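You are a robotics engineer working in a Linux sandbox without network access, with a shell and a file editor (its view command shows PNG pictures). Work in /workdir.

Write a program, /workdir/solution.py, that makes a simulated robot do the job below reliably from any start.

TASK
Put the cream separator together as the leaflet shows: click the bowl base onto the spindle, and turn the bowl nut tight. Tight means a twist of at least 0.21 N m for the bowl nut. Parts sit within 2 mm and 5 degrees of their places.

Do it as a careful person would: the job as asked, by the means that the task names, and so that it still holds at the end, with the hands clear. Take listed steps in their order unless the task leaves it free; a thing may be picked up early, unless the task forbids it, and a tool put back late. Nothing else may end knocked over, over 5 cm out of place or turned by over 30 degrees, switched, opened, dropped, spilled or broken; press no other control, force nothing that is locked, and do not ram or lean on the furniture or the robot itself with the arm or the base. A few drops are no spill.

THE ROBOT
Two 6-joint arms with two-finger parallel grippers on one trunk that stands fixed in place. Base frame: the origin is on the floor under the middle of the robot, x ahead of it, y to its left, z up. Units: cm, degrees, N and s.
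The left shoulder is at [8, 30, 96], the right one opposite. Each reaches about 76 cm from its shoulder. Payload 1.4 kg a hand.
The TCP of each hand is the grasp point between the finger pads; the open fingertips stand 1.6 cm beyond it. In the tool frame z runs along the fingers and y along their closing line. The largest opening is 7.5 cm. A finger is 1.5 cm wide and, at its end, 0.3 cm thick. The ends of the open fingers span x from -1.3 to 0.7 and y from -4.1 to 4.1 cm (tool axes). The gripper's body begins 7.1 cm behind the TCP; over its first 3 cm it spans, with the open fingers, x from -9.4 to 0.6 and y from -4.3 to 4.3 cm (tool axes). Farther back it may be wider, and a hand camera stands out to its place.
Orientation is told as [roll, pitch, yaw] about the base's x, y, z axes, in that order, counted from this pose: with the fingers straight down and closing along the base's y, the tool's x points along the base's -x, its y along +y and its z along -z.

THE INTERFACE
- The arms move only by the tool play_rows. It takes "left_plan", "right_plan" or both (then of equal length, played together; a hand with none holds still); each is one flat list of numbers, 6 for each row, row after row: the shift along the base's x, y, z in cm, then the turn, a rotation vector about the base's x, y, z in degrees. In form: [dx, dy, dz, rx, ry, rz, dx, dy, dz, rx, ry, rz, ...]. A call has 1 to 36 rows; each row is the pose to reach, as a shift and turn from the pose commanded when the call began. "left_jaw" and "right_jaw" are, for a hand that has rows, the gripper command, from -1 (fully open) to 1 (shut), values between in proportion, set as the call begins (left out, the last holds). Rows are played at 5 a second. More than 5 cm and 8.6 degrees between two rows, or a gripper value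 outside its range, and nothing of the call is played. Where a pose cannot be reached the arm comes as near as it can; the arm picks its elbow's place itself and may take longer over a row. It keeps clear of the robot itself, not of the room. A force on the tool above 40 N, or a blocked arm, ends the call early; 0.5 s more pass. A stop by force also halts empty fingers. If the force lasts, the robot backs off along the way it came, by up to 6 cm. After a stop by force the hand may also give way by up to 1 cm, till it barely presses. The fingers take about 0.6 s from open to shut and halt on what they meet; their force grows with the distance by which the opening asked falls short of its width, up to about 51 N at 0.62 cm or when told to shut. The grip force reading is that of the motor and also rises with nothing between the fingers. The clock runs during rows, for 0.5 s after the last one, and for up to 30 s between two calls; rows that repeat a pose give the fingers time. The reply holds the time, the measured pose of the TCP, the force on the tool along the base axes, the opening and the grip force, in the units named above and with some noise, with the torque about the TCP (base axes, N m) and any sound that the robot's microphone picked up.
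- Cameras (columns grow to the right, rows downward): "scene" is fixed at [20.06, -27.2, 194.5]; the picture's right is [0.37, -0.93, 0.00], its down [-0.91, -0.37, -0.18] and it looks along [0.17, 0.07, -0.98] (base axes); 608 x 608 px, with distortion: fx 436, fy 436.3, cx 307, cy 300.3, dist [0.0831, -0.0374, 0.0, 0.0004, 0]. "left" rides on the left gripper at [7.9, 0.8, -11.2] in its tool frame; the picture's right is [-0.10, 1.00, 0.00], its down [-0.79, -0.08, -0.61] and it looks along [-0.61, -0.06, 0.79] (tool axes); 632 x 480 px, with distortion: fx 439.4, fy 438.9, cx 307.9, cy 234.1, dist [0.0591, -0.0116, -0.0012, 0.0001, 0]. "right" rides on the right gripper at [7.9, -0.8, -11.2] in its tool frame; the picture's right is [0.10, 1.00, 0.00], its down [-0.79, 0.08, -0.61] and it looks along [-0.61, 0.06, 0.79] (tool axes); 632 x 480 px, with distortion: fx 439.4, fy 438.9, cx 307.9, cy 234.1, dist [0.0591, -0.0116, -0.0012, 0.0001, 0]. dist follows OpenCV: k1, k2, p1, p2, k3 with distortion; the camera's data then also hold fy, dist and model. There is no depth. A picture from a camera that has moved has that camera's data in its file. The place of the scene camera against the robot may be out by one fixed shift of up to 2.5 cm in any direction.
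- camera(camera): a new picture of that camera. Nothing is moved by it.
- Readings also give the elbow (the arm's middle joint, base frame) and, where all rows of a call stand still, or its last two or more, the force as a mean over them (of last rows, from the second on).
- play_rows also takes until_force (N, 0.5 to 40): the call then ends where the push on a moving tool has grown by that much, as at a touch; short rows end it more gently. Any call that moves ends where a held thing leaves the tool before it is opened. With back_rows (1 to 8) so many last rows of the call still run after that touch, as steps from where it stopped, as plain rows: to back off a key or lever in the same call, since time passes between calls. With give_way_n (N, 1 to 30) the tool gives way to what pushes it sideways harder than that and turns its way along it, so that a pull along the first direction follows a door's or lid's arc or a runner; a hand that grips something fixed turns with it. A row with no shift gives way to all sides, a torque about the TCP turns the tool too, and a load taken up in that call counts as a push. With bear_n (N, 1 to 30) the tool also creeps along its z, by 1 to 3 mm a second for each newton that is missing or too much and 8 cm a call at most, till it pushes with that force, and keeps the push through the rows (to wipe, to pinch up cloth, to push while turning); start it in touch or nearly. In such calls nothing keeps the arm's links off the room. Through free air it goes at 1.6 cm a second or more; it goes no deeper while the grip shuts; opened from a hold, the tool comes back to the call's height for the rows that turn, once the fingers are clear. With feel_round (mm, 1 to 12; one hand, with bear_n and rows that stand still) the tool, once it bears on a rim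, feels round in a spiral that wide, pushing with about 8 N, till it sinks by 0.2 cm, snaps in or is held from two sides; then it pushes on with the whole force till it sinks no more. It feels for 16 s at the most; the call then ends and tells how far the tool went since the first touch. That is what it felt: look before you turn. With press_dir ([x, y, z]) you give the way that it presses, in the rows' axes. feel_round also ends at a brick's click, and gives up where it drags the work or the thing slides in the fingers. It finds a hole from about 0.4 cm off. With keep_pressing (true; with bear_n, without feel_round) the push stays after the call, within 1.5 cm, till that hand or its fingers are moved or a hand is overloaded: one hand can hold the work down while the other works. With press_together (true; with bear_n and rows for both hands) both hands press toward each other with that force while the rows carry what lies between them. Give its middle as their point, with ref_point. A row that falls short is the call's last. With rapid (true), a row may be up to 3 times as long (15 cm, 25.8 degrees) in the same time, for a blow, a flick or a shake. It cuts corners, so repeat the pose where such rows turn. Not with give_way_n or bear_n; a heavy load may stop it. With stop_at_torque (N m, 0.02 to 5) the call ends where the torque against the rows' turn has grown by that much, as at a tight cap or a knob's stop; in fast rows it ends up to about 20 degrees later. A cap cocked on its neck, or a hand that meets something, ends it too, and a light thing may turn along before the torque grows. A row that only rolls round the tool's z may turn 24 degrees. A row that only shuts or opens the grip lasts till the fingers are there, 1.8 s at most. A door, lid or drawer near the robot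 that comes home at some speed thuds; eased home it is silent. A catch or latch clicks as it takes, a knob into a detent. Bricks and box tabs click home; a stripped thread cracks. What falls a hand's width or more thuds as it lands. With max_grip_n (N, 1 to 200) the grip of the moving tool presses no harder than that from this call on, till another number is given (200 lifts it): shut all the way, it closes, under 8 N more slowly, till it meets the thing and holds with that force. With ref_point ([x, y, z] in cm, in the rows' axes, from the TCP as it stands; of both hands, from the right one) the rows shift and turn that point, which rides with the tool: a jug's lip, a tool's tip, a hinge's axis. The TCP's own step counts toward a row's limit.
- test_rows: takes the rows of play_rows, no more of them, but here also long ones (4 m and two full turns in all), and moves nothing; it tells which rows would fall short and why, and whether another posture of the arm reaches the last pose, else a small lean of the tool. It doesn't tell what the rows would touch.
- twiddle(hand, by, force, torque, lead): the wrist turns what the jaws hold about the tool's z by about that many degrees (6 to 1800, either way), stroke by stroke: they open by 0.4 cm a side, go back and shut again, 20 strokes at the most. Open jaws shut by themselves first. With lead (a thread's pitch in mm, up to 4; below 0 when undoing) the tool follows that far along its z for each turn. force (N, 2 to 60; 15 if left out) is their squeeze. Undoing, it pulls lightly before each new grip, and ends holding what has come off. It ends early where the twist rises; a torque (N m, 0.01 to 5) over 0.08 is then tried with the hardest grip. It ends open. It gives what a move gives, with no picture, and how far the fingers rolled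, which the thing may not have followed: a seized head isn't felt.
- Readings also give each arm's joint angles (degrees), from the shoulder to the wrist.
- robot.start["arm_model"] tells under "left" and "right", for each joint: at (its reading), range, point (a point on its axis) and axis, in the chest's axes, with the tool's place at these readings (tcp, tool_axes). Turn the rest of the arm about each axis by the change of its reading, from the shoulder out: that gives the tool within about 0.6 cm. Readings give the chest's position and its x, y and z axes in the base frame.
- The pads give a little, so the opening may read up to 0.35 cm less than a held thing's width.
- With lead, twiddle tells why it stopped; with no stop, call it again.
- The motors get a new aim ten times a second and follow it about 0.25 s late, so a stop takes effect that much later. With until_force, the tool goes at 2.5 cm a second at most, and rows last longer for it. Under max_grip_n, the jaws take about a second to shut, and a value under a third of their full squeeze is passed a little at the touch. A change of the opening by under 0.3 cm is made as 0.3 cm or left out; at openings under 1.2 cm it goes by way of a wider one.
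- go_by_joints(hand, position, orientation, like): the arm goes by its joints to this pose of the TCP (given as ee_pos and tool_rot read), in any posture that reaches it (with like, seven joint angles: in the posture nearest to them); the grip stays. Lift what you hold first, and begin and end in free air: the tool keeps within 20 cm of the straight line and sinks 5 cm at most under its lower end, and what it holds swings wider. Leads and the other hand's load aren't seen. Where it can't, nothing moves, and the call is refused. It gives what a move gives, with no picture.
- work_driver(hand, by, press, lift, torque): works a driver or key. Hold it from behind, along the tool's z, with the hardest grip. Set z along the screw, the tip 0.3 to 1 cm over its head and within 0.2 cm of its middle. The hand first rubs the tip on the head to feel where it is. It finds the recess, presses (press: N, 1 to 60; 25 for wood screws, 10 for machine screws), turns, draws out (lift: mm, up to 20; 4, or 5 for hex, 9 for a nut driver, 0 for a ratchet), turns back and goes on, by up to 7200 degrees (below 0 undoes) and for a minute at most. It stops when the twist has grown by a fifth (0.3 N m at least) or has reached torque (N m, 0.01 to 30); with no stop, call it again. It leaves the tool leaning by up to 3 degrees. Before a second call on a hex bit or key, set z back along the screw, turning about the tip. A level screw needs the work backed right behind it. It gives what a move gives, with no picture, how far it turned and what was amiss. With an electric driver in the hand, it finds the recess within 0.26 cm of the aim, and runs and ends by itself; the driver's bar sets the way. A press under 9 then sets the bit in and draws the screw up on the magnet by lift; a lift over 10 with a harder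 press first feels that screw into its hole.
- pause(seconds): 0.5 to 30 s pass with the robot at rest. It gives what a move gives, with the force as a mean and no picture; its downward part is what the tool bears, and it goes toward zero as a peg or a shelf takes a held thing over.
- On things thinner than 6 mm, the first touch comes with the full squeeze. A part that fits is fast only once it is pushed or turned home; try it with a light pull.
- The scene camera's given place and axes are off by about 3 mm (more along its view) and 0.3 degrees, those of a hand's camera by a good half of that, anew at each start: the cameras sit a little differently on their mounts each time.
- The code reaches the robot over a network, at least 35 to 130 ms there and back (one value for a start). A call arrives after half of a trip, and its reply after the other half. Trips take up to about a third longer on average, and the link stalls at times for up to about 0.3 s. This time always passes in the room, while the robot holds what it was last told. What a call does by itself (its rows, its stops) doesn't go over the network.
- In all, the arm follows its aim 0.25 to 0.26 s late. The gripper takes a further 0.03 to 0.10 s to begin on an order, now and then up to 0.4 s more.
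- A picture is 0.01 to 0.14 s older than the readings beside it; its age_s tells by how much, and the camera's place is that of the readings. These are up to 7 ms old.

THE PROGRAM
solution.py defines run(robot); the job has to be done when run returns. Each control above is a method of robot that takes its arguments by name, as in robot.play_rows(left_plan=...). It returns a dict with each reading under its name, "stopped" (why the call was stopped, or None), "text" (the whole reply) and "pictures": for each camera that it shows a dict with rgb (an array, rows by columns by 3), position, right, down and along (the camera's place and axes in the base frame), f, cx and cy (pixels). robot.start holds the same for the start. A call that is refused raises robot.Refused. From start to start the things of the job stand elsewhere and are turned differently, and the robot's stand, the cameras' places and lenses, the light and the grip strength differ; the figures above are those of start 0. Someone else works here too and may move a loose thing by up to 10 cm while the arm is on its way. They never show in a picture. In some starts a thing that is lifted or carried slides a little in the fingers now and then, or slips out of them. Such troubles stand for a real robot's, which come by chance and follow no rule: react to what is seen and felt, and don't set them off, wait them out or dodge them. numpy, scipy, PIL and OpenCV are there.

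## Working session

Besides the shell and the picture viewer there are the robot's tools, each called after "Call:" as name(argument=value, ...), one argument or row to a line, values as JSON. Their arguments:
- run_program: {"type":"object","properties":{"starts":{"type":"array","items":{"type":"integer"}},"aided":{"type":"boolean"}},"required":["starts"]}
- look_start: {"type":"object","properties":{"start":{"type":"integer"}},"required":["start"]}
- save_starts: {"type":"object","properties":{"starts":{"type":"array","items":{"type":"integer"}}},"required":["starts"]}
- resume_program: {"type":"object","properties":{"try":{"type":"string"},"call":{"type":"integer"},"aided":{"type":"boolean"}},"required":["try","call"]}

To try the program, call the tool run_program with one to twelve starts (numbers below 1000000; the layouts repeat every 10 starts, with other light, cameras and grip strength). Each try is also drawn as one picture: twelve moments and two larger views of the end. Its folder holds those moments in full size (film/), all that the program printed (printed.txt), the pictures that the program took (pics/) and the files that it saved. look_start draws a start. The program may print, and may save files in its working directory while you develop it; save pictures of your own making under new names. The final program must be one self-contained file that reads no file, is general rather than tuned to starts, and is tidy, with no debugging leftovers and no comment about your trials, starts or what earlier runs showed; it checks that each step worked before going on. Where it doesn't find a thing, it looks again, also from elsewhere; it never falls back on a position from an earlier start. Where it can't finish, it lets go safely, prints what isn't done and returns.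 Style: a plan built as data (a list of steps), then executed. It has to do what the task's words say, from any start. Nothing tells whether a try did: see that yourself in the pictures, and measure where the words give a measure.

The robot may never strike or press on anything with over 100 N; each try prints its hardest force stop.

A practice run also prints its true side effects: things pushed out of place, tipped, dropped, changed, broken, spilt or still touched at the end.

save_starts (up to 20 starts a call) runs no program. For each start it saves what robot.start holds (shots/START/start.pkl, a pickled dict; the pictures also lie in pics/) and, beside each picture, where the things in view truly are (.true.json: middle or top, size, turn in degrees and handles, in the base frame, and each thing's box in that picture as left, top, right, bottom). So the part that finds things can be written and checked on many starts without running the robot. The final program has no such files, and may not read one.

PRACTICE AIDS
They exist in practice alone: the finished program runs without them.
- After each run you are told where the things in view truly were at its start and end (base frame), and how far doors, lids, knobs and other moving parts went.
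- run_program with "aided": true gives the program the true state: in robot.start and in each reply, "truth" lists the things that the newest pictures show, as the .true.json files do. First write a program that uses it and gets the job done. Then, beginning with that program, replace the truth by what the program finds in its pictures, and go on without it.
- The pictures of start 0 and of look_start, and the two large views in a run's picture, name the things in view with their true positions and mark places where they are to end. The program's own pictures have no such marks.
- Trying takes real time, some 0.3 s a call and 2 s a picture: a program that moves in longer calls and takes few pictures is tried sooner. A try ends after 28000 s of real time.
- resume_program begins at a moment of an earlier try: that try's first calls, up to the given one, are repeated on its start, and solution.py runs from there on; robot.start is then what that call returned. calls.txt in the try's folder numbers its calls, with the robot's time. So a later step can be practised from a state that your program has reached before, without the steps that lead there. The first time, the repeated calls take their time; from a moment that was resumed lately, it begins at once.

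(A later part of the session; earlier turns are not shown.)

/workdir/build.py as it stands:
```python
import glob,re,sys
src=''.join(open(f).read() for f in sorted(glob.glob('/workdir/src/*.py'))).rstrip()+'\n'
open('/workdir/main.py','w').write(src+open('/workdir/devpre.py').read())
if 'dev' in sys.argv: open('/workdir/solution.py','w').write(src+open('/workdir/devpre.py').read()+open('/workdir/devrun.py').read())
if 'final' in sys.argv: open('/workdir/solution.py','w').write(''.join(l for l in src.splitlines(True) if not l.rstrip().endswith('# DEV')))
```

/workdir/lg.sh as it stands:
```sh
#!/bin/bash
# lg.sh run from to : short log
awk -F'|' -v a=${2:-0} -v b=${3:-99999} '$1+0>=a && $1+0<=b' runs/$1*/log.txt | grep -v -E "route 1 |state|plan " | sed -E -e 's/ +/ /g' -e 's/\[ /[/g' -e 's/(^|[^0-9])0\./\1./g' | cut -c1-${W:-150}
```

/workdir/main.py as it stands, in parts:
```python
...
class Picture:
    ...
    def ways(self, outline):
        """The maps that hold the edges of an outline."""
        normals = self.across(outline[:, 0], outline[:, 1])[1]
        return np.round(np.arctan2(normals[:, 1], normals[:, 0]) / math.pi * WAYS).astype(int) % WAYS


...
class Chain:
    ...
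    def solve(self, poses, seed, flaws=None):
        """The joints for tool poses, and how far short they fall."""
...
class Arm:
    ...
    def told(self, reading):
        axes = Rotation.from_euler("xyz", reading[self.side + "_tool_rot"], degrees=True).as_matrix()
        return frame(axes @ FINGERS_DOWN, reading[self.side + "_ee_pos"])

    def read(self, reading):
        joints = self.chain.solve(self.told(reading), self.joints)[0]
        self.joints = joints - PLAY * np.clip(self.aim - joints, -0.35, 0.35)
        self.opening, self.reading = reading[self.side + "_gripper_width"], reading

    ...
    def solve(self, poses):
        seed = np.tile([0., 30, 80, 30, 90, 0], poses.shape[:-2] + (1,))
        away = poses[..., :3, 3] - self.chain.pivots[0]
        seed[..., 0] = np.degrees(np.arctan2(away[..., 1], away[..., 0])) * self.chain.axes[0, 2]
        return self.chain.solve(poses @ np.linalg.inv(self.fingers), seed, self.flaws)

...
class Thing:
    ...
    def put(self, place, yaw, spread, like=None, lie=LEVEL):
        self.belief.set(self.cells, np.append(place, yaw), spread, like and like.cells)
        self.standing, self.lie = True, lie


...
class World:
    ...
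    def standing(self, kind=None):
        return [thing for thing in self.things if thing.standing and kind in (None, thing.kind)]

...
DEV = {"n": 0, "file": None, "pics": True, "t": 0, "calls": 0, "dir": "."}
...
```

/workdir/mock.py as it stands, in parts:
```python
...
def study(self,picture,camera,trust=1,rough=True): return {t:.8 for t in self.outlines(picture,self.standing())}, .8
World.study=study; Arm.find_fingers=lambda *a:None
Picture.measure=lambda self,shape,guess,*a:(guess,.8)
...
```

```bash
cd /workdir && cat src/c_picture.py; grep -h "tint" v/m21/log.txt v/m20/log.txt | head -12
```

```text
# ---------------------------------------------------------------- pictures

# Each colour as log(red / green), log(blue / green) and log(brightness / the table's), then their spreads.
COLOURS = {
    "table": (-.17, -.035, -.1, .05, .05, .45),
    "steel": (.01, -.01, .3, .07, .07, .6),
    "white": (.01, -.03, .8, .05, .05, .3),
    "black": (.02, -.02, -.7, .10, .10, .3),
    "red": (.85, -.13, -.1, .26, .10, .5),
    "brass": (.25, -.85, -.1, .15, .32, .6),
    "wood": (.23, -.27, .3, .07, .08, .4),
    "blue": (-.35, .4, 0, .17, .12, .5),
}
WAYS = 8
SURE = 0.3


def slopes_of(rgb, blur):
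    soft = 8 * np.sqrt(cv2.GaussianBlur(rgb.astype(np.float32), (0, 0), blur) + 6)
    return [cv2.Sobel(soft, cv2.CV_32F, dx, 1 - dx, scale=1 / 8) for dx in (1, 0)]


class Picture:
    """A picture with its lens, its camera's pose and the pixels that the robot does not cover."""

    def __init__(self, shot):
        self.rgb = shot["rgb"]
        self.size = np.array(self.rgb.shape[1::-1])
        self.focal = np.array([shot["f"], shot.get("fy", shot["f"])])
        self.centre = np.array([shot["cx"], shot["cy"]])
        self.lens = np.array(shot.get("dist", np.zeros(5)), float)
        self.pose = frame(squared_up([shot["right"], shot["down"], shot["along"]]), shot["position"])
        self.free = np.ones(self.rgb.shape[:2], np.uint8)
        self.slopes = slopes_of(self.rgb, 0.7)
        self.layers = {}

    @property
    def eye(self):
        return self.pose[:3, 3]

    def depth(self, points):
        return (points - self.eye) @ self.pose[:3, 2]

    def scale(self, point):
        """Pixels to the centimetre at a point."""
        return self.focal[0] / max(length(point - self.eye), 5)

    def project(self, points):
        local = within(self.pose, points)
        x, y = (np.clip(local[..., i] / np.maximum(local[..., 2], 1e-3), -1.4, 1.4) for i in (0, 1))
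        k1, k2, p1, p2, k3 = self.lens
        r = x * x + y * y
        grow = 1 + np.minimum(r, 1.5) * k1 + np.minimum(r, 1.5) ** 2 * (k2 + np.minimum(r, 1.5) * k3)
        return self.centre + self.focal * np.stack([x * grow + 2 * p1 * x * y + p2 * (r + 2 * x * x),
                                                    y * grow + p1 * (r + 2 * y * y) + 2 * p2 * x * y], -1)

    def at_height(self, pixels, height):
        """The points of a level plane that the pixels show."""
        matrix = np.array([[self.focal[0], 0, self.centre[0]], [0, self.focal[1], self.centre[1]], [0, 0, 1]])
        flat = cv2.undistortPoints(np.array(pixels, float).reshape(-1, 1, 2), matrix, self.lens).reshape(-1, 2)
        rays = np.c_[flat, np.ones(len(flat))] @ self.pose[:3, :3].T
        return self.eye + rays * ((height - self.eye[2]) / np.minimum(rays[:, 2:], -1e-3))

    def cover(self, points, margin):
        """Marks what lies behind the hull of the points as unseen."""
        hull = cv2.convexHull(np.round(self.project(points)).astype(np.int32))
        cv2.fillConvexPoly(self.free, hull, 0)
        cv2.polylines(self.free, [hull], True, 0, 2 * margin)

    def shows(self, pixels):
        cell = np.round(pixels).astype(int)
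        kept = np.clip(cell, 3, self.size - 4)
        return (cell == kept).all(-1) & (self.free[kept[..., 1], kept[..., 0]] > 0)

    def across(self, points, tangents):
        """Where edge points show, and the directions across the edges there."""
        pixels = self.project(points)
        along = self.project(points + 0.01 * tangents) - pixels
        return pixels, along[:, ::-1] * [1, -1] / (length(along)[:, None] + 1e-12)

    def nearest_edges(self, pixels, normals, reach):
        """How far along each normal a clear edge lies, and how clear it is."""
        steps = np.arange(-reach - 0.5, reach + 0.6, 0.5)
        line = pixels[:, None] + steps[:, None] * normals[:, None]
        total = 0
        for aside in (-1.5, 0, 1.5):
            spots = (line + aside * (normals[:, ::-1] * [-1, 1])[:, None]).astype(np.float32)
            for slope, share in zip(self.slopes, normals.T):
                total = total + cv2.remap(slope, spots, None, cv2.INTER_LINEAR) * share[:, None, None]
        strength = np.sqrt((total ** 2).mean(2)) / 3 * self.shows(line)
        before, here, after = strength[:, :-2], strength[:, 1:-1], strength[:, 2:]
        merit = (here >= before) & (here > after) & (before > 0) & (after > 0)
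        merit = merit * np.minimum(here, 6 + 0.15 * here) * np.exp(-(steps[1:-1] / reach) ** 2)
        best = np.arange(len(pixels)), merit.argmax(1)
        bend = np.minimum(before[best] - 2 * here[best] + after[best], -1e-6)
        fine = np.clip(0.25 * (before[best] - after[best]) / bend, -0.3, 0.3)
        return steps[1:-1][best[1]] + fine, here[best] * (merit[best] > 0)

    def outline(self, shape, pose, others):
        """The points of a shape's outline, in its own frame, that this picture should show."""
        local = shape.outline(within(pose, self.eye), 4 / self.scale(pose[:3, 3]))
        points, _, out = np.moveaxis(placed(local, pose), 1, 0)
        seen = self.shows(self.project(points)) & (self.depth(points) > 4)
        seen[seen] = in_sight((points + 0.04 * out)[seen], self.eye, others)
        return local[seen]

    def pull(self, outline, reach, pivot):
        """Matches outline points to the picture's edges.

        Returns the normal equations for a shift and turn of the points about the pivot, and the
        share of them that lie on an edge.
        """
        points, slack = outline[:, 0], max(1.0, self.scale(outline[:, 0].mean(0)) / 22)
        reach *= slack
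        pixels, normals = self.across(points, outline[:, 1])
        miss, strength = self.nearest_edges(pixels, normals, reach)
        rates = np.stack([((self.project(points + 0.01 * e) - pixels) * normals).sum(1) * 100 for e in np.eye(3)], 1)
        rates = np.c_[rates, np.radians(np.cross(points - pivot, rates))]
        weight = np.clip((strength - 0.8) / 3, 0, 1) / (1 + (miss / (0.3 * reach)) ** 2) ** 2
        weight *= 0.4 / (1 + weight.sum() / 60) / slack ** 2
        on_edge = (np.abs(miss) < slack) & (strength > 1.2)
        return rates.T @ (rates * weight[:, None]), rates.T @ (weight * miss), on_edge.mean()

    def measure(self, shape, guess, others, pivot, spread, floor=-math.inf):
        """Fits a shape's pose above a floor, from a guess with a covariance of shift and turn about the pivot.

        Returns the pose and the share of its outline that lies on edges; what the fit hides counts as missed.
        """
        expected = 0.9 * len(self.outline(shape, guess, others))
        joint = frame(np.eye(3), pivot)
        hung, firmness = np.linalg.inv(joint) @ guess, np.linalg.inv(spread)
        middle = carry(guess, UP * shape.height / 2)
        shifts, scores = self.match([(shape, guess)], 3 * math.sqrt(spread.diagonal()[:3].max()) * self.scale(middle), others)
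        slid = self.pose[:3, :2] @ shifts[scores.argmax()] * self.depth(middle) / self.focal[0]
        fits = []
        for shift, reaches in ((np.zeros(3), (5, 4, 3, 2, 2)), (slid, (9, 7, 5, 4, 3, 2, 2))):
            moved, share = nudged(joint, np.append(shift, np.zeros(3))), 0
            for reach in reaches:
                outline = placed(self.outline(shape, moved @ hung, others), moved @ hung)
                if len(outline) < 12:
                    share = 0
                    break
                info, draw, share = self.pull(outline, reach, moved[:3, 3])
                moved = nudged(moved, np.linalg.solve(info + firmness, draw - firmness @ step_between(joint, moved)))
            pose = moved @ hung
            fits.append((pose, share * min(1, len(outline) / max(expected, 1)) * (pose[2, 3] > floor)))
        return max(fits, key=lambda fit: fit[1])

    def best_fit(self, shape, guesses, enough, *terms):
        """Measures a shape from the first guess and, unless that share is enough, from the others too."""
        fits = [self.measure(shape, guesses[0], *terms)]
        if fits[0][1] < enough:
            fits += [self.measure(shape, guess, *terms) for guess in guesses[1:]]
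        return max(fits, key=lambda fit: fit[1] + 0.04 * (fit is fits[0]))

    def tones(self, rgb):
        """Log colour ratios and brightness, balanced by the table's green."""
        def logs(values):
            r, g, b = np.moveaxis(np.log(values.astype(np.float32) + 4), -1, 0)
            return np.stack([r - g, b - g, np.maximum(r, g) / 2 + g / 2], -1)

        sample = cv2.blur(self.rgb, (5, 5))[::4, ::4][self.free[::4, ::4] > 0]
        sample = logs(sample[sample[:, 1] > 25])
        sample = sample[sample[:, 1] < 0.12]
        green = sample[sample[:, 0] < np.percentile(sample[:, 0], 8) + 0.06]
        return logs(rgb) - (np.median(green, 0) - [*COLOURS["table"][:2], 0]).astype(np.float32)

    def layer(self, shrink):
        """Maps of a shrunken picture: edge evidence by direction, the odds of each colour, what is seen."""
        if shrink not in self.layers:
            def small(image):
                how = cv2.INTER_AREA if shrink >= 1 else cv2.INTER_CUBIC
                return np.maximum(cv2.resize(image, None, fx=1 / shrink, fy=1 / shrink, interpolation=how), 0)

            rgb = small(self.rgb.astype(np.float32))
            maps = self.layers[shrink] = np.ones((WAYS + len(COLOURS) + 1, *rgb.shape[:2]), np.float32)
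            edges, odds = maps[:WAYS], maps[WAYS:-1]
            gx, gy = slopes_of(rgb, 0.6)
            for edge, angle in zip(edges, np.arange(WAYS) * math.pi / WAYS):
                edge[:] = np.tanh(np.sqrt(np.square(gx * math.cos(angle) + gy * math.sin(angle)).mean(2)) / 4)
            for edge, crosswise in zip(edges, edges[WAYS // 2:]):
                edge[:] = cv2.GaussianBlur(edge - crosswise, (0, 0), 0.5)
                crosswise[:] = -edge
            tones = self.tones(cv2.GaussianBlur(rgb, (0, 0), 0.6))
            for odd, colour in zip(odds, np.float32(list(COLOURS.values()))):
                odd[:] = np.exp(-0.5 * np.square((tones - colour[:3]) / colour[3:]).sum(-1))
            odds /= odds.sum(0) / 2 + 0.01
            np.minimum(odds, 1, out=odds)
            maps *= small(self.free.astype(np.float32)) > 0.9
        return self.layers[shrink]

    def match(self, members, radius, others=()):
        """Slides the look of some shapes, given with their poses, over the picture by up to a radius in pixels.

        Returns the shifts and a score of up to 1 for each.
        """
        place = members[0][1][:3, 3]
        shrink = self.shrink_at(place)
        maps = self.layer(shrink)
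        span = math.ceil(radius / shrink)
        shifts = np.stack(np.meshgrid(*[np.arange(-span, span + 1)] * 2), -1).reshape(-1, 2)

        def share(pixels, planes):
            cells = np.round((pixels + 0.5) / shrink - 0.5).astype(int)
            total, seen = np.zeros((2, 2 * span + 1, 2 * span + 1), np.float32)
            for (x, y), plane in zip(cells - span, planes):
                x0, y0 = max(x, 0), max(y, 0)
                x1, y1 = min(x + 2 * span + 1, maps.shape[2]), min(y + 2 * span + 1, maps.shape[1])
                if x0 < x1 and y0 < y1:
                    total[y0 - y:y1 - y, x0 - x:x1 - x] += maps[plane, y0:y1, x0:x1]
                    seen[y0 - y:y1 - y, x0 - x:x1 - x] += maps[-1, y0:y1, x0:x1]
            return (total / np.maximum(seen, 0.5 * len(cells) + 8)).ravel()

        edges, skin, planes, about = look_of(members, others, self.eye, 2.5 * shrink / self.scale(place))
        edge = share(self.project(edges[:, 0]), self.ways(edges))
        own = plane_of(members[0][0].colour)
        colour = share(self.project(skin), planes) - 0.5 * share(self.project(about), [own] * len(about))
        return shifts * shrink, np.sqrt(np.maximum(edge, 0) * np.maximum(colour, 0))

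    def glance(self, points, planes, shrink):
        """The values of a layer's maps where the points show."""
        maps = self.layer(shrink)
        cells = np.round((self.project(points) + 0.5) / shrink - 0.5).astype(int)
        kept = np.clip(cells, 0, np.array(maps.shape[:0:-1]) - 1)
        return maps[planes, kept[..., 1], kept[..., 0]] * (cells == kept).all(-1)

    def tint(self, shape, pose, others):
        """The share of a shape's skin that shows its colour."""
        _, skin, planes, _ = look_of([(shape, pose)], others, self.eye, 1)
        return self.glance(skin, planes, 1).sum() / max(self.shows(self.project(skin)).sum(), 1)

    def shrink_at(self, place):
        return 2.0 ** round(math.log2(max(self.scale(place), 4) / 8))

    def ways(self, outline):
        """The maps that hold the edges of an outline."""
        normals = self.across(outline[:, 0], outline[:, 1])[1]
        return np.round(np.arctan2(normals[:, 1], normals[:, 0]) / math.pi * WAYS).astype(int) % WAYS


def plane_of(colour):
    return WAYS + list(COLOURS).index(colour)


def placed(outline, pose):
    outline = outline @ pose[:3, :3].T
    outline[:, 0] += pose[:3, 3]
    return outline


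def in_sight(points, eye, bodies):
    """Which points none of the bodies, each a shape and its pose, hides from the eye."""
    seen = np.ones(len(points), bool)
    for shape, pose in bodies:
        seen[seen] = ~shape.hides(within(pose, points[seen]), within(pose, eye))
    return seen


def look_of(members, others, eye, gap):
    """The outline of a group of shapes, points on its skin with their colours' maps, and points beside it."""
    def unhidden(points):
        return in_sight(points, eye, [*members, *others])

    edges, skin, planes = [], [], []
    for shape, pose in members:
        outline = placed(shape.outline(within(pose, eye), gap, blocks=False), pose)
        edges.append(outline[unhidden(outline[:, 0] + 0.04 * outline[:, 2])])
        points, normals = np.moveaxis(shape.surface(max(shape.radius / 8, 0.3)) @ pose[:3, :3].T, 1, 0)
        points = points + pose[:3, 3] + 0.04 * normals
        facing = (normals * (eye - points)).sum(1) / length(eye - points)
        points = points[(facing > np.arange(len(points)) * 0.618 % 1) & unhidden(points)]
        skin.append(points)
        planes += [plane_of(shape.colour)] * len(points)
    shape, pose = members[0]
    angles = np.linspace(0, 2 * math.pi, 24, False)
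    hole = shape.corners[:, 0].min() - 0.7
    rings = [(shape.radius + 0.8, 0), (shape.radius + 0.8, shape.height / 2)] + [(hole, 0)] * int(hole > 1)
    about = carry(pose, np.concatenate([turned(ring, angles) for ring in rings]))
    return np.concatenate(edges), np.concatenate(skin), planes, about[unhidden(about)]


def group_at(kind, place):
    """The shapes seen where a part waits: itself and its stand, if that is round."""
    members = [(SHAPES[kind], upright(place))]
    stand, height = STANDS.get(kind, (None, 0))
    if stand and SHAPES[stand].radius and abs(place[2] - TABLE - height) < 0.5:
        members.append((SHAPES[stand], upright(place - UP * height)))
    return members


def search(picture, kind, height, low, high, lie=None):
    """Where a kind of part may stand, or else lie, between two corners of a level: (score, place), best first."""
    shape = SHAPES[kind]
    tile = min(length(np.append((np.array(low) + high) / 2, height) - picture.eye) / 8, 12)
    lift = UP * (shape.height / 2 if lie is None else shape.radius)
    corners = tile / 2 * np.array([[1, 1, 0], [1, -1, 0], [-1, 1, 0], [-1, -1, 0]])
    probes = np.array([[x, y, 0] for x, y in itertools.product(np.arange(-1, 1.01, 0.04), repeat=2)])
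    found = []
    for x, y in itertools.product(*(np.arange(a + tile / 2, b + tile / 2, tile) for a, b in zip(low, high))):
        place = np.array([x, y, height])
        about = place + lift + probes * (tile / 2 + shape.radius)
        tint = picture.glance(about, plane_of(shape.colour), picture.shrink_at(place))
        if picture.depth(place) < 8 or tint.mean() * (tile + 2 * shape.radius) ** 2 < 0.35 * shape.radius ** 2:
            continue
        pixel = picture.project(place + lift)
        radius = min(np.abs(picture.project(place + lift + corners) - pixel).max(), 100)
        shifts, scores = picture.match(group_at(kind, place) if lie is None else [(shape, upright(place) @ lie)], radius)
        places = picture.at_height(pixel + shifts, height + lift[2]) - lift
        scores = scores * (np.abs(places - place).max(1) < 0.55 * tile)
        while scores.max() > 0.25:
            best = scores.argmax()
            found.append((float(scores[best]), places[best]))
            scores = scores * (length(places - places[best]) > 2.5)
    return distinct(found)


def search_fallen(picture, kind, low, high):
    """Where a kind of part may lie on its side between two corners of the table: (score, place, yaw), best first."""
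    return distinct([(*hit, yaw) for yaw in range(0, 360, 10) if kind in FALLEN
                     for hit in search(picture, kind, TABLE, low, high, upright(0 * UP, yaw) @ FALLEN[kind])])


def distinct(hits):
    """The hits that have no better one close by, best first."""
    kept = []
    for hit in sorted(hits, key=lambda hit: -hit[0]):
        if all(length(hit[1] - other[1]) > 2.5 for other in kept):
            kept.append(hit)
    return kept


def open_hits(radius, hits, taken):
    """The good hits for a part of some radius at places that no other part, given by its kind and place, takes up."""
    return [hit for hit in hits if hit[0] > SURE and all(
        length((hit[1] - place)[:2]) > 0.8 * (radius + SHAPES[kind].radius) for kind, place in taken)]


def share_out(wanted, hits):
    """Gives each wanted kind its best place, the clearest cases first: a list of kinds and places."""
    wanted, given = list(wanted), []

    def lead(kind):
        scores = [score for score, _ in open_hits(SHAPES[kind].radius, hits[kind], given)] + [SURE] * 9
        return scores[0] - scores[wanted.count(kind)]

    while wanted:
        kind = max(wanted, key=lead)
        wanted.remove(kind)
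        given += [(kind, place) for _, place in open_hits(SHAPES[kind].radius, hits[kind], given)[:1]]
    return given


def facing(picture, shape, place, about=0, span=180):
    """The yaw, within a span to either side of another, at which a shape's blocks best fit the picture."""
    def fit(yaw):
        pose, total = upright(place, yaw), 0
        eye = within(pose, picture.eye)
        for block in shape.blocks:
            top = np.array([[x, y, block.z[1] + 0.05] for x in np.linspace(*block.x, 9)[1:-1]
                            for y in np.linspace(*block.y, 7)[1:-1]])
            top = carry(pose, top[~shape.hides(top, eye)])
            total += picture.glance(top, plane_of(block.colour), shrink).sum() / (len(top) + 3)
        edges = placed(shape.outline(eye, 0.4, section=False), pose)
        return total + picture.glance(edges[:, 0], picture.ways(edges), shrink).sum() / (len(edges) + 3)

    shrink = picture.shrink_at(place)
    return max(about + np.arange(-span, span, 2.0), key=fit)


def sharpness(picture, block, place, yaws, others):
    """How closely a picture's edges run along the top edges of a block, for each of its yaws."""
    corners, soft = block.corners(block.z[1]), np.sqrt(picture.rgb.astype(np.float32) + 6)
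    total = np.zeros(len(yaws))
    for start, end in zip(corners, np.roll(corners, 1, 0)):
        across = np.outer(np.linspace(-0.9, 0.9, 45), np.cross(UP, end - start) / length(end - start))
        strip = start + np.linspace(0.1, 0.9, 40)[:, None, None] * (end - start) + across
        probes = carry(upright(place, yaws.mean()), strip[:, ::11].reshape(-1, 3)) + 0.05 * UP
        seen = (picture.shows(picture.project(probes)) & in_sight(probes, picture.eye, others)).reshape(40, -1).all(1)
        for i, yaw in enumerate(yaws if seen.sum() > 11 else ()):
            pixels = picture.project(carry(upright(place, yaw), strip[seen].reshape(-1, 3))).astype(np.float32)
            profile = cv2.remap(soft, pixels.reshape(-1, 45, 2), None, cv2.INTER_LINEAR).sum(0)
            total[i] += np.square(np.diff(profile, axis=0)).sum()
    return total


42|p0   left [0. 0. 0.] 0.8 [0. 0. 0. 0. 0. 0.] tint 0.03
61|p0   left [0.   0.   0.78] 0.8 [0.   0.   0.78 0.   0.   0.  ] tint 0.78
87|p0   left [0. 0. 0.] 0.8 [0. 0. 0. 0. 0. 0.] tint 0.97
104|p0   left [0. 0. 0.] 0.8 [0. 0. 0. 0. 0. 0.] tint 0.37
121|p0   left [0. 0. 0.] 0.8 [0. 0. 0. 0. 0. 0.] tint 0.01
138|p0   left [0. 0. 0.] 0.8 [0. 0. 0. 0. 0. 0.] tint 0.01
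155|p0   left [0. 0. 0.] 0.8 [0. 0. 0. 0. 0. 0.] tint 0.01
172|p0   left [0. 0. 0.] 0.8 [0. 0. 0. 0. 0. 0.] tint 0.02
189|p0   left [0. 0. 0.] 0.8 [0. 0. 0. 0. 0. 0.] tint 0.01
207|p0   left [0. 0. 0.] 0.8 [0. 0. 0. 0. 0. 0.] tint 0.01
246|p0   left [0. 0. 0.] 0.8 [0. 0. 0. 0. 0. 0.] tint 0.0
263|p0   left [0. 0. 0.] 0.8 [0. 0. 0. 0. 0. 0.] tint 0.0
```

```bash
cd /workdir && sed -i 's/^World.study=study; /Picture.tint=lambda *a:1; World.study=study; /' mock.py && cat > cfg.py <<'E'
STEPS=range(2)
RESUME=('027_start99',24)
E
python3 build.py dev
```

```text
(no output)
```

Call:
resume_program(
  try="027_start99",
  call=24,
)

```text
start 99: the program ran to its end; ended at 301 s after 99 calls; force stops 0; side effects: none; picture: runs/028_start99/film.png
truly, at the start (base frame, cm): bowl seal middle [41.0, -37.4, 76.2], turned -93.0 degrees; milk distributor middle [45.8, -6.9, 76.7], turned -84.0 degrees; cone disc middle [42.3, 31.1, 76.7], turned -88.0 degrees; cone disc middle [42.6, 22.9, 76.7], turned -88.0 degrees; cone disc middle [43.0, 14.7, 76.7], turned -88.0 degrees; cone disc middle [43.3, 6.5, 76.7], turned -88.0 degrees; cone disc middle [50.5, 31.4, 76.7], turned -88.0 degrees; cone disc middle [50.8, 23.2, 76.7], turned -88.0 degrees; cone disc middle [51.2, 15.1, 76.7], turned -88.0 degrees; top disc middle [51.5, 6.9, 77.6], turned -88.0 degrees; bowl hood middle [40.8, -47.0, 77.6], turned -90.0 degrees; bowl guard middle [55.7, -28.9, 76.7], turned -93.0 degrees; skim spout middle [67.1, 2.9, 75.2], turned 41.0 degrees; cream spout middle [79.1, -26.3, 75.2], turned -117.0 degrees; float chamber middle [62.9, -42.2, 76.2], turned -86.0 degrees; milk float middle [64.3, -55.9, 75.0], turned -54.0 degrees
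truly, at the end (base frame, cm): bowl seal middle [58.5, -13.0, 83.2], turned -27.0 degrees; milk distributor middle [45.8, -6.9, 76.7], turned -84.0 degrees; cone disc middle [42.3, 31.1, 76.7], turned -88.0 degrees; cone disc middle [42.6, 22.9, 76.7], turned -88.0 degrees; cone disc middle [43.0, 14.7, 76.7], turned -88.0 degrees; cone disc middle [43.3, 6.5, 76.7], turned -88.0 degrees; cone disc middle [50.5, 31.4, 76.7], turned -88.0 degrees; cone disc middle [50.8, 23.2, 76.7], turned -88.0 degrees; cone disc middle [51.2, 15.1, 76.7], turned -88.0 degrees; top disc middle [51.5, 6.9, 77.6], turned -88.0 degrees; bowl hood middle [40.8, -47.0, 77.6], turned -90.0 degrees; bowl guard middle [55.7, -28.9, 76.7], turned -93.0 degrees; skim spout middle [67.1, 2.9, 75.2], turned 41.0 degrees; cream spout middle [79.1, -26.3, 75.2], turned -117.0 degrees; float chamber middle [62.9, -42.2, 76.2], turned -86.0 degrees; milk float middle [64.3, -55.9, 75.0], turned -54.0 degrees
Trying again, as stopped in row 10 (right hand): the held thing left the tool; the commanded pose is now the measured one.
all done
real 199 cpu 25 calls 123 pics 37
```

```bash
cd /workdir; W=190 ./lg.sh 028_start99 24 124 | grep -v -E "settle|trim" | head -90
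```

```text
24|p11 LEG bowl base right 30 0 swing -3.89 1.58 to [57.95 -12.45 82.24] elbow 124.31 57.79
28|p12 look right jump [.18 .05 .06 -.01 -.07 .17] guar91 crea78 hold80 base66 unit79 skim76 cham69
28|p12 aim 0 .15
30|p13 look right jump [. -.01 . -.04 .04 -.02] guar93 crea78 hold82 base68 unit79 skim64 cham69
30|p13 aim 1 .11
33|p13 shut [-.09 .05 -.21] 1.49 58.3
35|p14 look right jump [-.03 -.01 -.08 -.02 .08 -.01] guar88 hold74 unit60 skim70 cham65
35|p14 load .64 moved [-.1 . -.01 -.06 -.54 .04] tilt .66 opening 1.49
35|p14 route 3 .0
36|p14 STOPPED stopped in row 10 (right hand): the held thing left the tool; the commanded pose is now the measured one
36|p14 []
36|p14 TROUBLE stopped in row 10 (right hand): the held thing left the tool; the commanded pose is now the measured one 
36|p14 FIND bowl base [47.65 -16.72 85.52] True
38|p15 look right jump [.05 -.01 .06 .05 -.05 .04] dist84 guar89 top79 unit57 skim72
38|p15 spot bowl base [47.65 -16.72 85.52] [46.39 -21.25 74. ] .71
39|p16 look right jump [.01 . . .03 -.03 .03] dist86 guar92 top78 base72 unit57 skim79
39|p16 FIND bowl base [46.4 -21.25 74. ] True
41|p17 look right jump [-.02 .02 -.06 .01 .1 . ] dist86 guar89 top82 crea60 unit60 skim71 cham60
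41|p17 spot bowl base [46.4 -21.25 74. ] [46.39 -21.27 74. ] .75
42|p18 look right jump [-.02 -.01 -.01 . .02 -.01] dist83 guar92 top80 crea69 base62 unit60 skim76 cham62
42|p18 LEG bowl base right 35 0 swing -2.21 1.62 to [57.97 -12.48 82.24] elbow 121.14 69.09
46|p19 look right jump [.04 -.01 .01 -.03 .02 . ] dist71 guar88 crea81 base81 unit69 skim76 cham71
46|p19 aim 0 .1
49|p19 shut [-.03 -.01 -.26] 1.49 57.7
51|p20 look right jump [-.04 -.01 -.09 -.01 .06 -.02] dist81 guar85 crea73 unit45 skim76 cham50
51|p20 load .7 moved [-.04 -. -.15 . .19 -. ] tilt 2.08 opening 1.49
51|p20 route 3 -1.95
55|p21 look right jump [-. .02 -.05 -.05 .04 .01] crea82 tank73 unit63 skim79
55|p21 load .63 moved [.35 .01 .53 -.12 -2.42 .07] tilt 1.58 opening 1.49
55|p21 aim 0 .26
58|p22 look right jump [.01 -.03 -.04 -.04 .02 -.09] crea85 tank83 unit67 skim77
58|p22 load .68 moved [-. -. .01 .01 -.37 -.01] tilt .45 opening 1.49
58|p22 aim 1 .07
60|p23 look right jump [.01 -.05 -. -.06 . -.08] crea86 tank80 unit64 skim81
60|p23 load .77 moved [.21 .01 .08 -.07 .88 .04] tilt .85 opening 1.49
60|p23 lowered [-.01 -.01 .22] .85 [.1, -.4, 1.3]
61|p23 HEARD ['heard: snap']
61|p23 press 20 [-.14 .05 .11 -. .85 -.02] [-.7, .8, 1.5]
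64|p24 look right jump [.03 .01 .01 -.01 -.03 -.03] crea77 tank85 base82 skim64
64|p24 left [-. -.03 -.01] .83 [-. -.01 .03 .21 -.27 . ] tint .67
64|p24 LEG bowl seal right 55 1 swing -38.68 1.64 to [57.97 -12.5 82.98] elbow 140.64 99.05
65|p24 route 3 .0
69|p25 look right jump [.17 .07 -.09 .43 .06 .1 ] guar64 stop82 hold78 floa65 seal91 stan74 hood80 cham70
69|p25 aim 0 .35
72|p26 look right jump [-.02 -.03 .02 -.1 .03 -.01] guar71 stop88 hold75 floa75 seal94 stan59 hood73 cham71
72|p26 aim 1 .08
75|p26 shut [-.13 -.09 -.12] .4 15.6
77|p27 look right jump [-.01 .04 -.04 .05 .06 .05] guar62 hold78 floa68 stan77 hood65 cham66
77|p27 load .66 moved [-.08 -.01 -.11 .58 .66 -.73] tilt .9 opening .4
77|p27 route 3 -.57
80|p28 look right jump [.02 .03 .03 -.04 -.01 -.03] tank77 base77
80|p28 load .82 moved [.03 -.01 -.07 .94 -.67 -1.12] tilt 2.14 opening .4
80|p28 aim 0 .07
82|p29 look right jump [.02 .08 -.01 .02 -.02 .01] tank70 base78 unit72 skim81
82|p29 load .79 moved [-. -. -.03 .13 .48 -.13] tilt 1.94 opening .4
82|p29 brink [.08 -.05 .32]
85|p30 look right jump [.03 -.1 -.02 . .01 -.09] tank71 base67 unit75 skim81
85|p30 load .75 moved [-. . -.02 .11 -.01 -.12] tilt 2.16 opening .4
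85|p30 lowered [-.02 -.03 1.4 ] 2.16 [-.7, -.3, 1.6]
88|p30 again .55 .66
88|p31 look right jump [-.01 .01 -.11 -.03 .01 .01] crea78 tank74 seal42 base74 unit58 skim83
88|p31 left [. .02 .44] .94 [-.03 -.04 .49 2.42 -7.73 .16] tint .96
91|p31 route 8 .15
94|p32 look right jump [-.08 .05 -.02 . -.03 .09] guar100 seal49 base83 unit54 cham78
94|p32 aim 0 .19
98|p33 look right jump [-.03 .03 -.01 -.01 -.01 .06] guar99 seal52 base86 unit54 cham77
98|p33 aim 1 .05
100|p33 squeezed 6.3
103|p33 route 39 .33
106|p34 look right jump [.1 -.08 -.03 -.09 -.01 -.1 ] top82 tank67 seal48 disc86 disc67 base81 disc79 unit66
106|p34 aim 0 .19
110|p35 look right jump [-.02 .03 . .04 .01 .1 ] top77 tank73 seal45 disc87 disc69 base82 disc72 unit64
110|p35 aim 1 .08
112|p35 squeezed 6.3
118|p36 look right jump [.02 -.01 -.01 -.02 -.06 .04] crea85 tank72 seal48 base79 unit59 skim76
118|p36 aim 0 .09
122|p37 look right jump [-.01 -.02 -.09 .01 .03 -.05] crea72 tank71 seal82 base88 unit56 skim63
122|p37 left [-.03 -.01 .07] .82 [-.05 -.01 .08 .22 -.09 . ] tint .99
```

View /workdir/runs/028_start99/film.png

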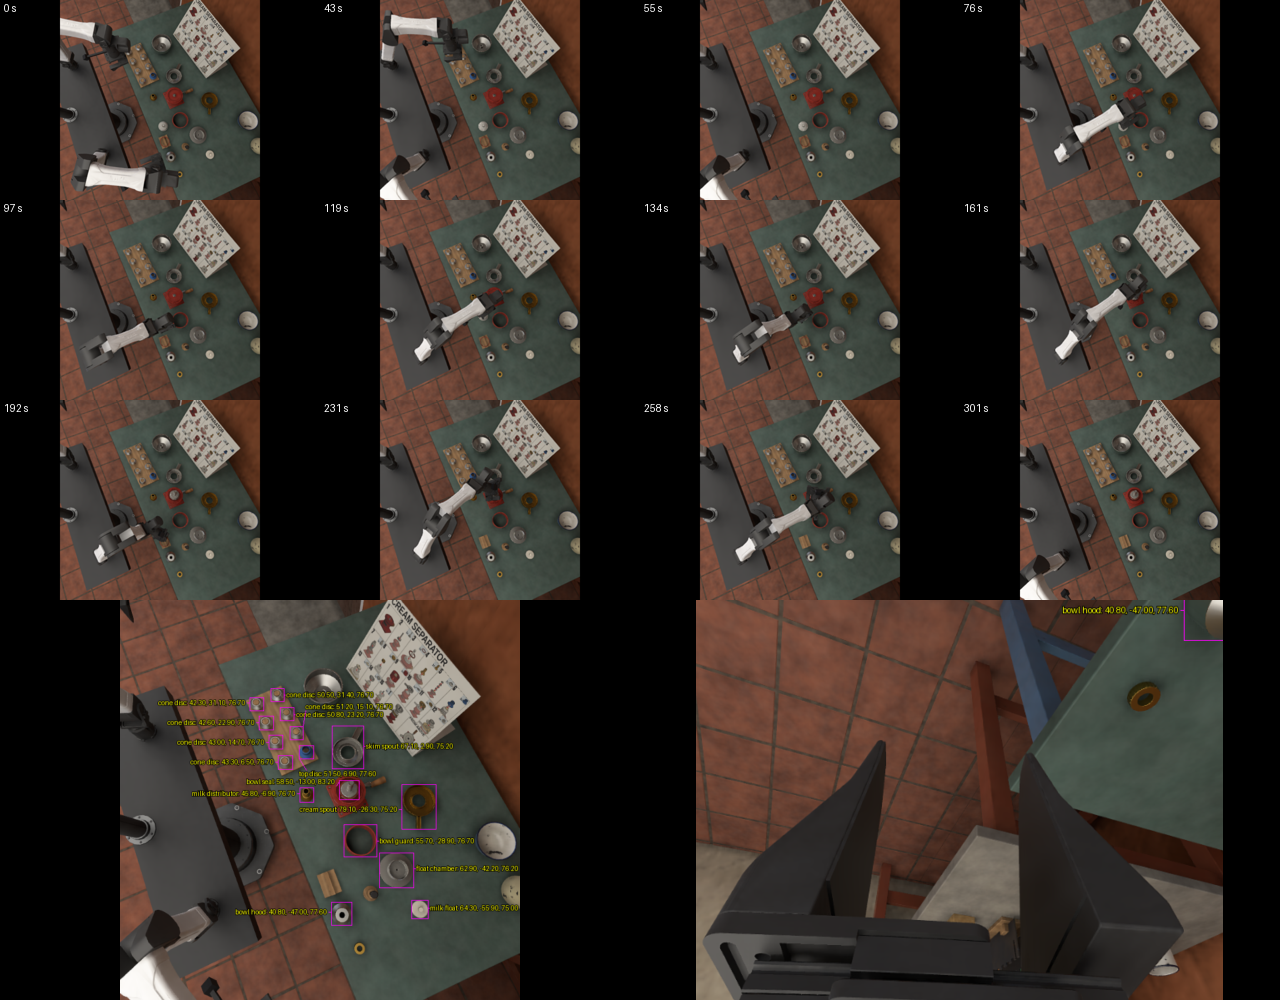

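```bash
cd /workdir && cat > cfg.py <<'E'
STEPS=range(1)
RESUME=('027_start99',24)
def resume(robot,job,s):
    arm=[a for a in job.world.arms if a.side=='right'][0]
    arm.aim=arm.wish=arm.chain.solve(arm.told(robot.start),arm.joints)[0]; arm.ways[:]=0; arm.read(robot.start)
    base=job.world.standing('bowl base')[0]; base.put(np.array([47.53,-17.13,85.45]),0,[3,3,3,10]); base.standing=False
    DEV['calls']=34
    return 0
E
python3 build.py dev
```

```text
(no output)
```

Call:
resume_program(
  try="027_start99",
  call=34,
)

```text
start 99: the program ran to its end; ended at 2482 s after 331 calls; force stops 0; side effects: sep chamber on the floor; sep stand crank was changed; sep base is still touched; picture: runs/029_start99/film.png
truly, at the start (base frame, cm): bowl seal middle [41.0, -37.4, 76.2], turned -93.0 degrees; milk distributor middle [45.8, -6.9, 76.7], turned -84.0 degrees; cone disc middle [42.3, 31.1, 76.7], turned -88.0 degrees; cone disc middle [42.6, 22.9, 76.7], turned -88.0 degrees; cone disc middle [43.0, 14.7, 76.7], turned -88.0 degrees; cone disc middle [43.3, 6.5, 76.7], turned -88.0 degrees; cone disc middle [50.5, 31.4, 76.7], turned -88.0 degrees; cone disc middle [50.8, 23.2, 76.7], turned -88.0 degrees; cone disc middle [51.2, 15.1, 76.7], turned -88.0 degrees; top disc middle [51.5, 6.9, 77.6], turned -88.0 degrees; bowl hood middle [40.8, -47.0, 77.6], turned -90.0 degrees; bowl guard middle [55.7, -28.9, 76.7], turned -93.0 degrees; skim spout middle [67.1, 2.9, 75.2], turned 41.0 degrees; cream spout middle [79.1, -26.3, 75.2], turned -117.0 degrees; float chamber middle [62.9, -42.2, 76.2], turned -86.0 degrees; milk float middle [64.3, -55.9, 75.0], turned -54.0 degrees
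truly, at the end (base frame, cm): bowl seal middle [41.0, -37.4, 76.2], turned -93.0 degrees; milk distributor middle [45.7, -4.5, 76.7], turned -95.0 degrees; cone disc middle [42.3, 31.1, 76.7], turned -88.0 degrees; cone disc middle [42.6, 22.9, 76.7], turned -88.0 degrees; cone disc middle [43.0, 14.7, 76.7], turned -88.0 degrees; cone disc middle [43.3, 6.5, 76.7], turned -88.0 degrees; cone disc middle [50.5, 31.4, 76.7], turned -88.0 degrees; cone disc middle [50.8, 23.2, 76.7], turned -88.0 degrees; cone disc middle [51.2, 15.1, 76.7], turned -88.0 degrees; top disc middle [51.5, 6.9, 77.6], turned -88.0 degrees; bowl hood middle [40.8, -47.0, 77.6], turned -90.0 degrees; bowl guard middle [60.3, -40.7, 76.7], turned 102.0 degrees; skim spout middle [67.1, 2.9, 75.2], turned 41.0 degrees; cream spout middle [79.1, -26.3, 75.2], turned -117.0 degrees; milk float middle [64.3, -55.9, 75.0], turned -54.0 degrees; milk tank middle [66.3, 25.8, 77.3], turned -104.0 degrees
Trying again, as the bowl base is not to be seen standing on the table.
Trying again, as the bowl base is not to be seen standing on the table.
Trying again, as the bowl base is not to be seen standing on the table.
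Trying again, as the bowl base is not to be seen standing on the table.
Trying again, as the bowl base is not to be seen standing on the table.
Trying again, as the bowl base is not to be seen standing on the table.
Trying again, as the bowl base is not to be seen standing on the table.
                             ~~~~~~~^^^^^^^^^
  File "solution.py", line 2270, in fit
    raise Trouble(trouble) from trouble
<run_path>.Trouble: the bowl base is not to be seen standing on the table

real 3846 cpu 1747 calls 365 pics 153
```

```bash
cd /workdir; W=200 ./lg.sh 029_start99 34 110 | grep -v -E "settle|trim" | head -70
```

```text
34|p11 FIND bowl base [47.53 -17.13 85.45] True
36|p12 look right jump [.04 -.12 -.08 -.02 .07 -.13] dist82 guar87 top80 crea70 unit54 skim70
36|p12 spot bowl base [47.53 -17.13 85.45] [47.32 -15.6 74. ] .2
36|p12 spot fallen bowl base [(.43, array([54.78, -12.8 , 74. ]), 200), (.37, array([50.05, -14.42, 74. ]), 200), (.32, array([47.2 , -15.57, 74. ]), 20)] .38
38|p12 FIND bowl base [86.9 31.26 74. ] True
40|p13 look left jump [. -.1 -.18 -.04 .06 -.04] tank91
40|p13 spot bowl base [47.53 -17.13 85.45] False 0
40|p13 spot fallen bowl base [(.33, array([91.06, 32.75, 74. ]), 10), (.31, array([93.45, 27.54, 74. ]), 350), (.3, array([90.04, 29.15, 74. ]), 330)] .31
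40|p13 FIND bowl base [92.11 36.05 74. ] False
40|p13 FIND bowl base [84.67 29.58 74. ] True
42|p14 look left jump [-.08 .05 -.02 .18 .02 -.05] crea66 tank90
42|p14 spot bowl base [47.53 -17.13 85.45] False 0
42|p14 spot fallen bowl base [(.43, array([91.25, 32.96, 74. ]), 70), (.37, array([86.31, 36.79, 74. ]), 70), (.37, array([93.95, 32.23, 74. ]), 70)] .43
42|p14 FIND bowl base [84.69 -1.38 74. ] True
46|p15 look right jump [.04 -.07 -.04 -.06 -.03 -.04] unit79 skim76
46|p15 spot bowl base [47.53 -17.13 85.45] [74.51 -1.41 74. ] .24
46|p15 spot fallen bowl base [(.42, array([77.6 , .49, 74. ]), 40), (.36, array([94.54, .31, 74. ]), 10), (.36, array([77.5 , -3.95, 74. ]), 340)] .44
46|p15 FIND bowl base [75.99 28.43 74. ] True
50|p16 look left jump [-.06 .01 .01 .07 -.09 .06] crea69 tank77 skim77
50|p16 spot bowl base [47.53 -17.13 85.45] False 0
50|p16 spot fallen bowl base [(.42, array([75.62, 22.66, 74. ]), 320), (.36, array([86.34, 30.95, 74. ]), 0), (.35, array([77.53, 25.3 , 74. ]), 340)] .45
50|p16 FIND bowl base [46.85 -75. 74. ] True
53|p16 picture not matched 
53|p17 look right jump [. . . . . .] 
53|p17 spot bowl base [47.53 -17.13 85.45] [46.06 -71.83 74. ] .28
53|p17 spot fallen bowl base [(.38, array([53.64, -78.71, 74. ]), 140), (.35, array([50.8 , -76.04, 74. ]), 140), (.33, array([47.47, -75.82, 74. ]), 290)] .41
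53|p17 FIND bowl base [66.85 -75. 74. ] True
55|p17 picture not matched 
55|p18 look right jump [. . . . . .] 
55|p18 spot bowl base [47.53 -17.13 85.45] [61.61 -69.27 74. ] .24
55|p18 spot fallen bowl base [(.39, array([67.92, -81.73, 74. ]), 240), (.35, array([65.37, -70.46, 74. ]), 330), (.34, array([61.82, -72.95, 74. ]), 290)] .29
55|p18 FIND bowl base [46.85 -53. 74. ] True
57|p19 look right jump [-.14 -.19 -.06 -.05 .01 -.18] nut81 stop81 hold83 cham78
57|p19 spot bowl base [47.53 -17.13 85.45] [46.83 -51.19 74. ] .24
57|p19 spot fallen bowl base [(.4, array([47.64, -51.7 , 74. ]), 160), (.37, array([50.97, -52.75, 74. ]), 340)] .5
57|p19 FIND bowl base [66.85 -53. 74. ] True
59|p20 look right jump [-.03 -. .01 .03 .05 -.05] floa64 cham66
59|p20 spot bowl base [47.53 -17.13 85.45] [63.5 -49.72 74. ] .38
59|p20 spot fallen bowl base [(.55, array([67.42, -50.43, 74. ]), 350), (.4, array([67.98, -47.6 , 74. ]), 10), (.36, array([66.18, -53.6 , 74. ]), 320)] .42
59|p20 FIND bowl base [46.85 -31. 74. ] True
61|p20 again .48 .48
61|p20 spot bowl guard [55.25 -28.42 73.99] [54.5 -26.99 74. ] .67
61|p20 spot float chamber [62.46 -41.64 74. ] [62.01 -38.2 74. ] .74
61|p21 look right jump [.04 -.06 -.03 -.09 .01 -.02] guar66 hold90 seal91 stan81 unit66 cham73
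61|p21 spot bowl base [47.53 -17.13 85.45] [45.93 -29.07 74. ] .22
61|p21 spot fallen bowl base [(.39, array([47.23, -28.74, 74. ]), 180), (.38, array([53.9 , -28.56, 74. ]), 180), (.36, array([49.86, -28.7 , 74. ]), 180)] .36
61|p21 FIND bowl base [66.85 -31. 74. ] True
63|p21 again .32 .32
63|p21 picture not matched guar2 crea10 cham73
63|p21 spot bowl guard [54.5 -26.99 74. ] [67.62 -22.6 74. ] .69
63|p21 spot cream spout [79.58 -23.89 73.99] False 0
63|p21 nudged float chamber [-.18 -.05 -. -. . . ] 0 .72
63|p22 look right jump [. . . . . .] guar68 crea0 cham72
63|p22 spot bowl base [47.53 -17.13 85.45] [64.14 -29.7 74. ] .46
63|p22 spot fallen bowl base [(.38, array([67.8 , -28.93, 74. ]), 10), (.37, array([59.73, -35.22, 74. ]), 140), (.37, array([66.65, -37.97, 74. ]), 350)] .34
63|p22 FIND bowl base [46.85 -9. 74. ] True
65|p22 spot milk distributor [45.29 -6.51 74.02] False 0
65|p23 look right jump [-.03 .14 .01 .01 -.03 .2 ] dist10 top87 disc90 peg53 disc86 disc66 peg71 disc80 unit66 skim53
65|p23 spot bowl base [47.53 -17.13 85.45] [45.07 -7.81 74. ] .22
65|p23 spot fallen bowl base [(.44, array([52.3 , -3.72, 74. ]), 210), (.38, array([46.19, -6.81, 74. ]), 210), (.29, array([49.84, -5.83, 74. ]), 20)] .32
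65|p23 FIND bowl base [66.85 -9. 74. ] True
69|p24 look left jump [-.12 -.13 -.02 -.08 -.03 -.08] guar92 crea81 floa73 unit76 skim76 cham62
69|p24 spot bowl base [47.53 -17.13 85.45] False 0
69|p24 spot fallen bowl base [(.3, array([67.86, 2.27, 74. ]), 300), (.27, array([68.24, -2.9 , 74. ]), 330), (.26, array([65.39, -5.76, 74. ]), 300)] 0
69|p24 FIND bowl base [46.85 13. 74. ] True
71|p24 nudged milk distributor [-.19 .28 -. -. . -. ] .3 .89
71|p25 look left jump [.02 -.01 -.06 . .04 -.02] dist88 top90 disc83 peg87 tank37 disc87 peg80 disc75 peg66 disc76 peg71 skim80
71|p25 spot bowl base [47.53 -17.13 85.45] False 0
71|p25 spot fallen bowl base [] 0
71|p25 FIND bowl base [66.85 13. 74. ] True
```

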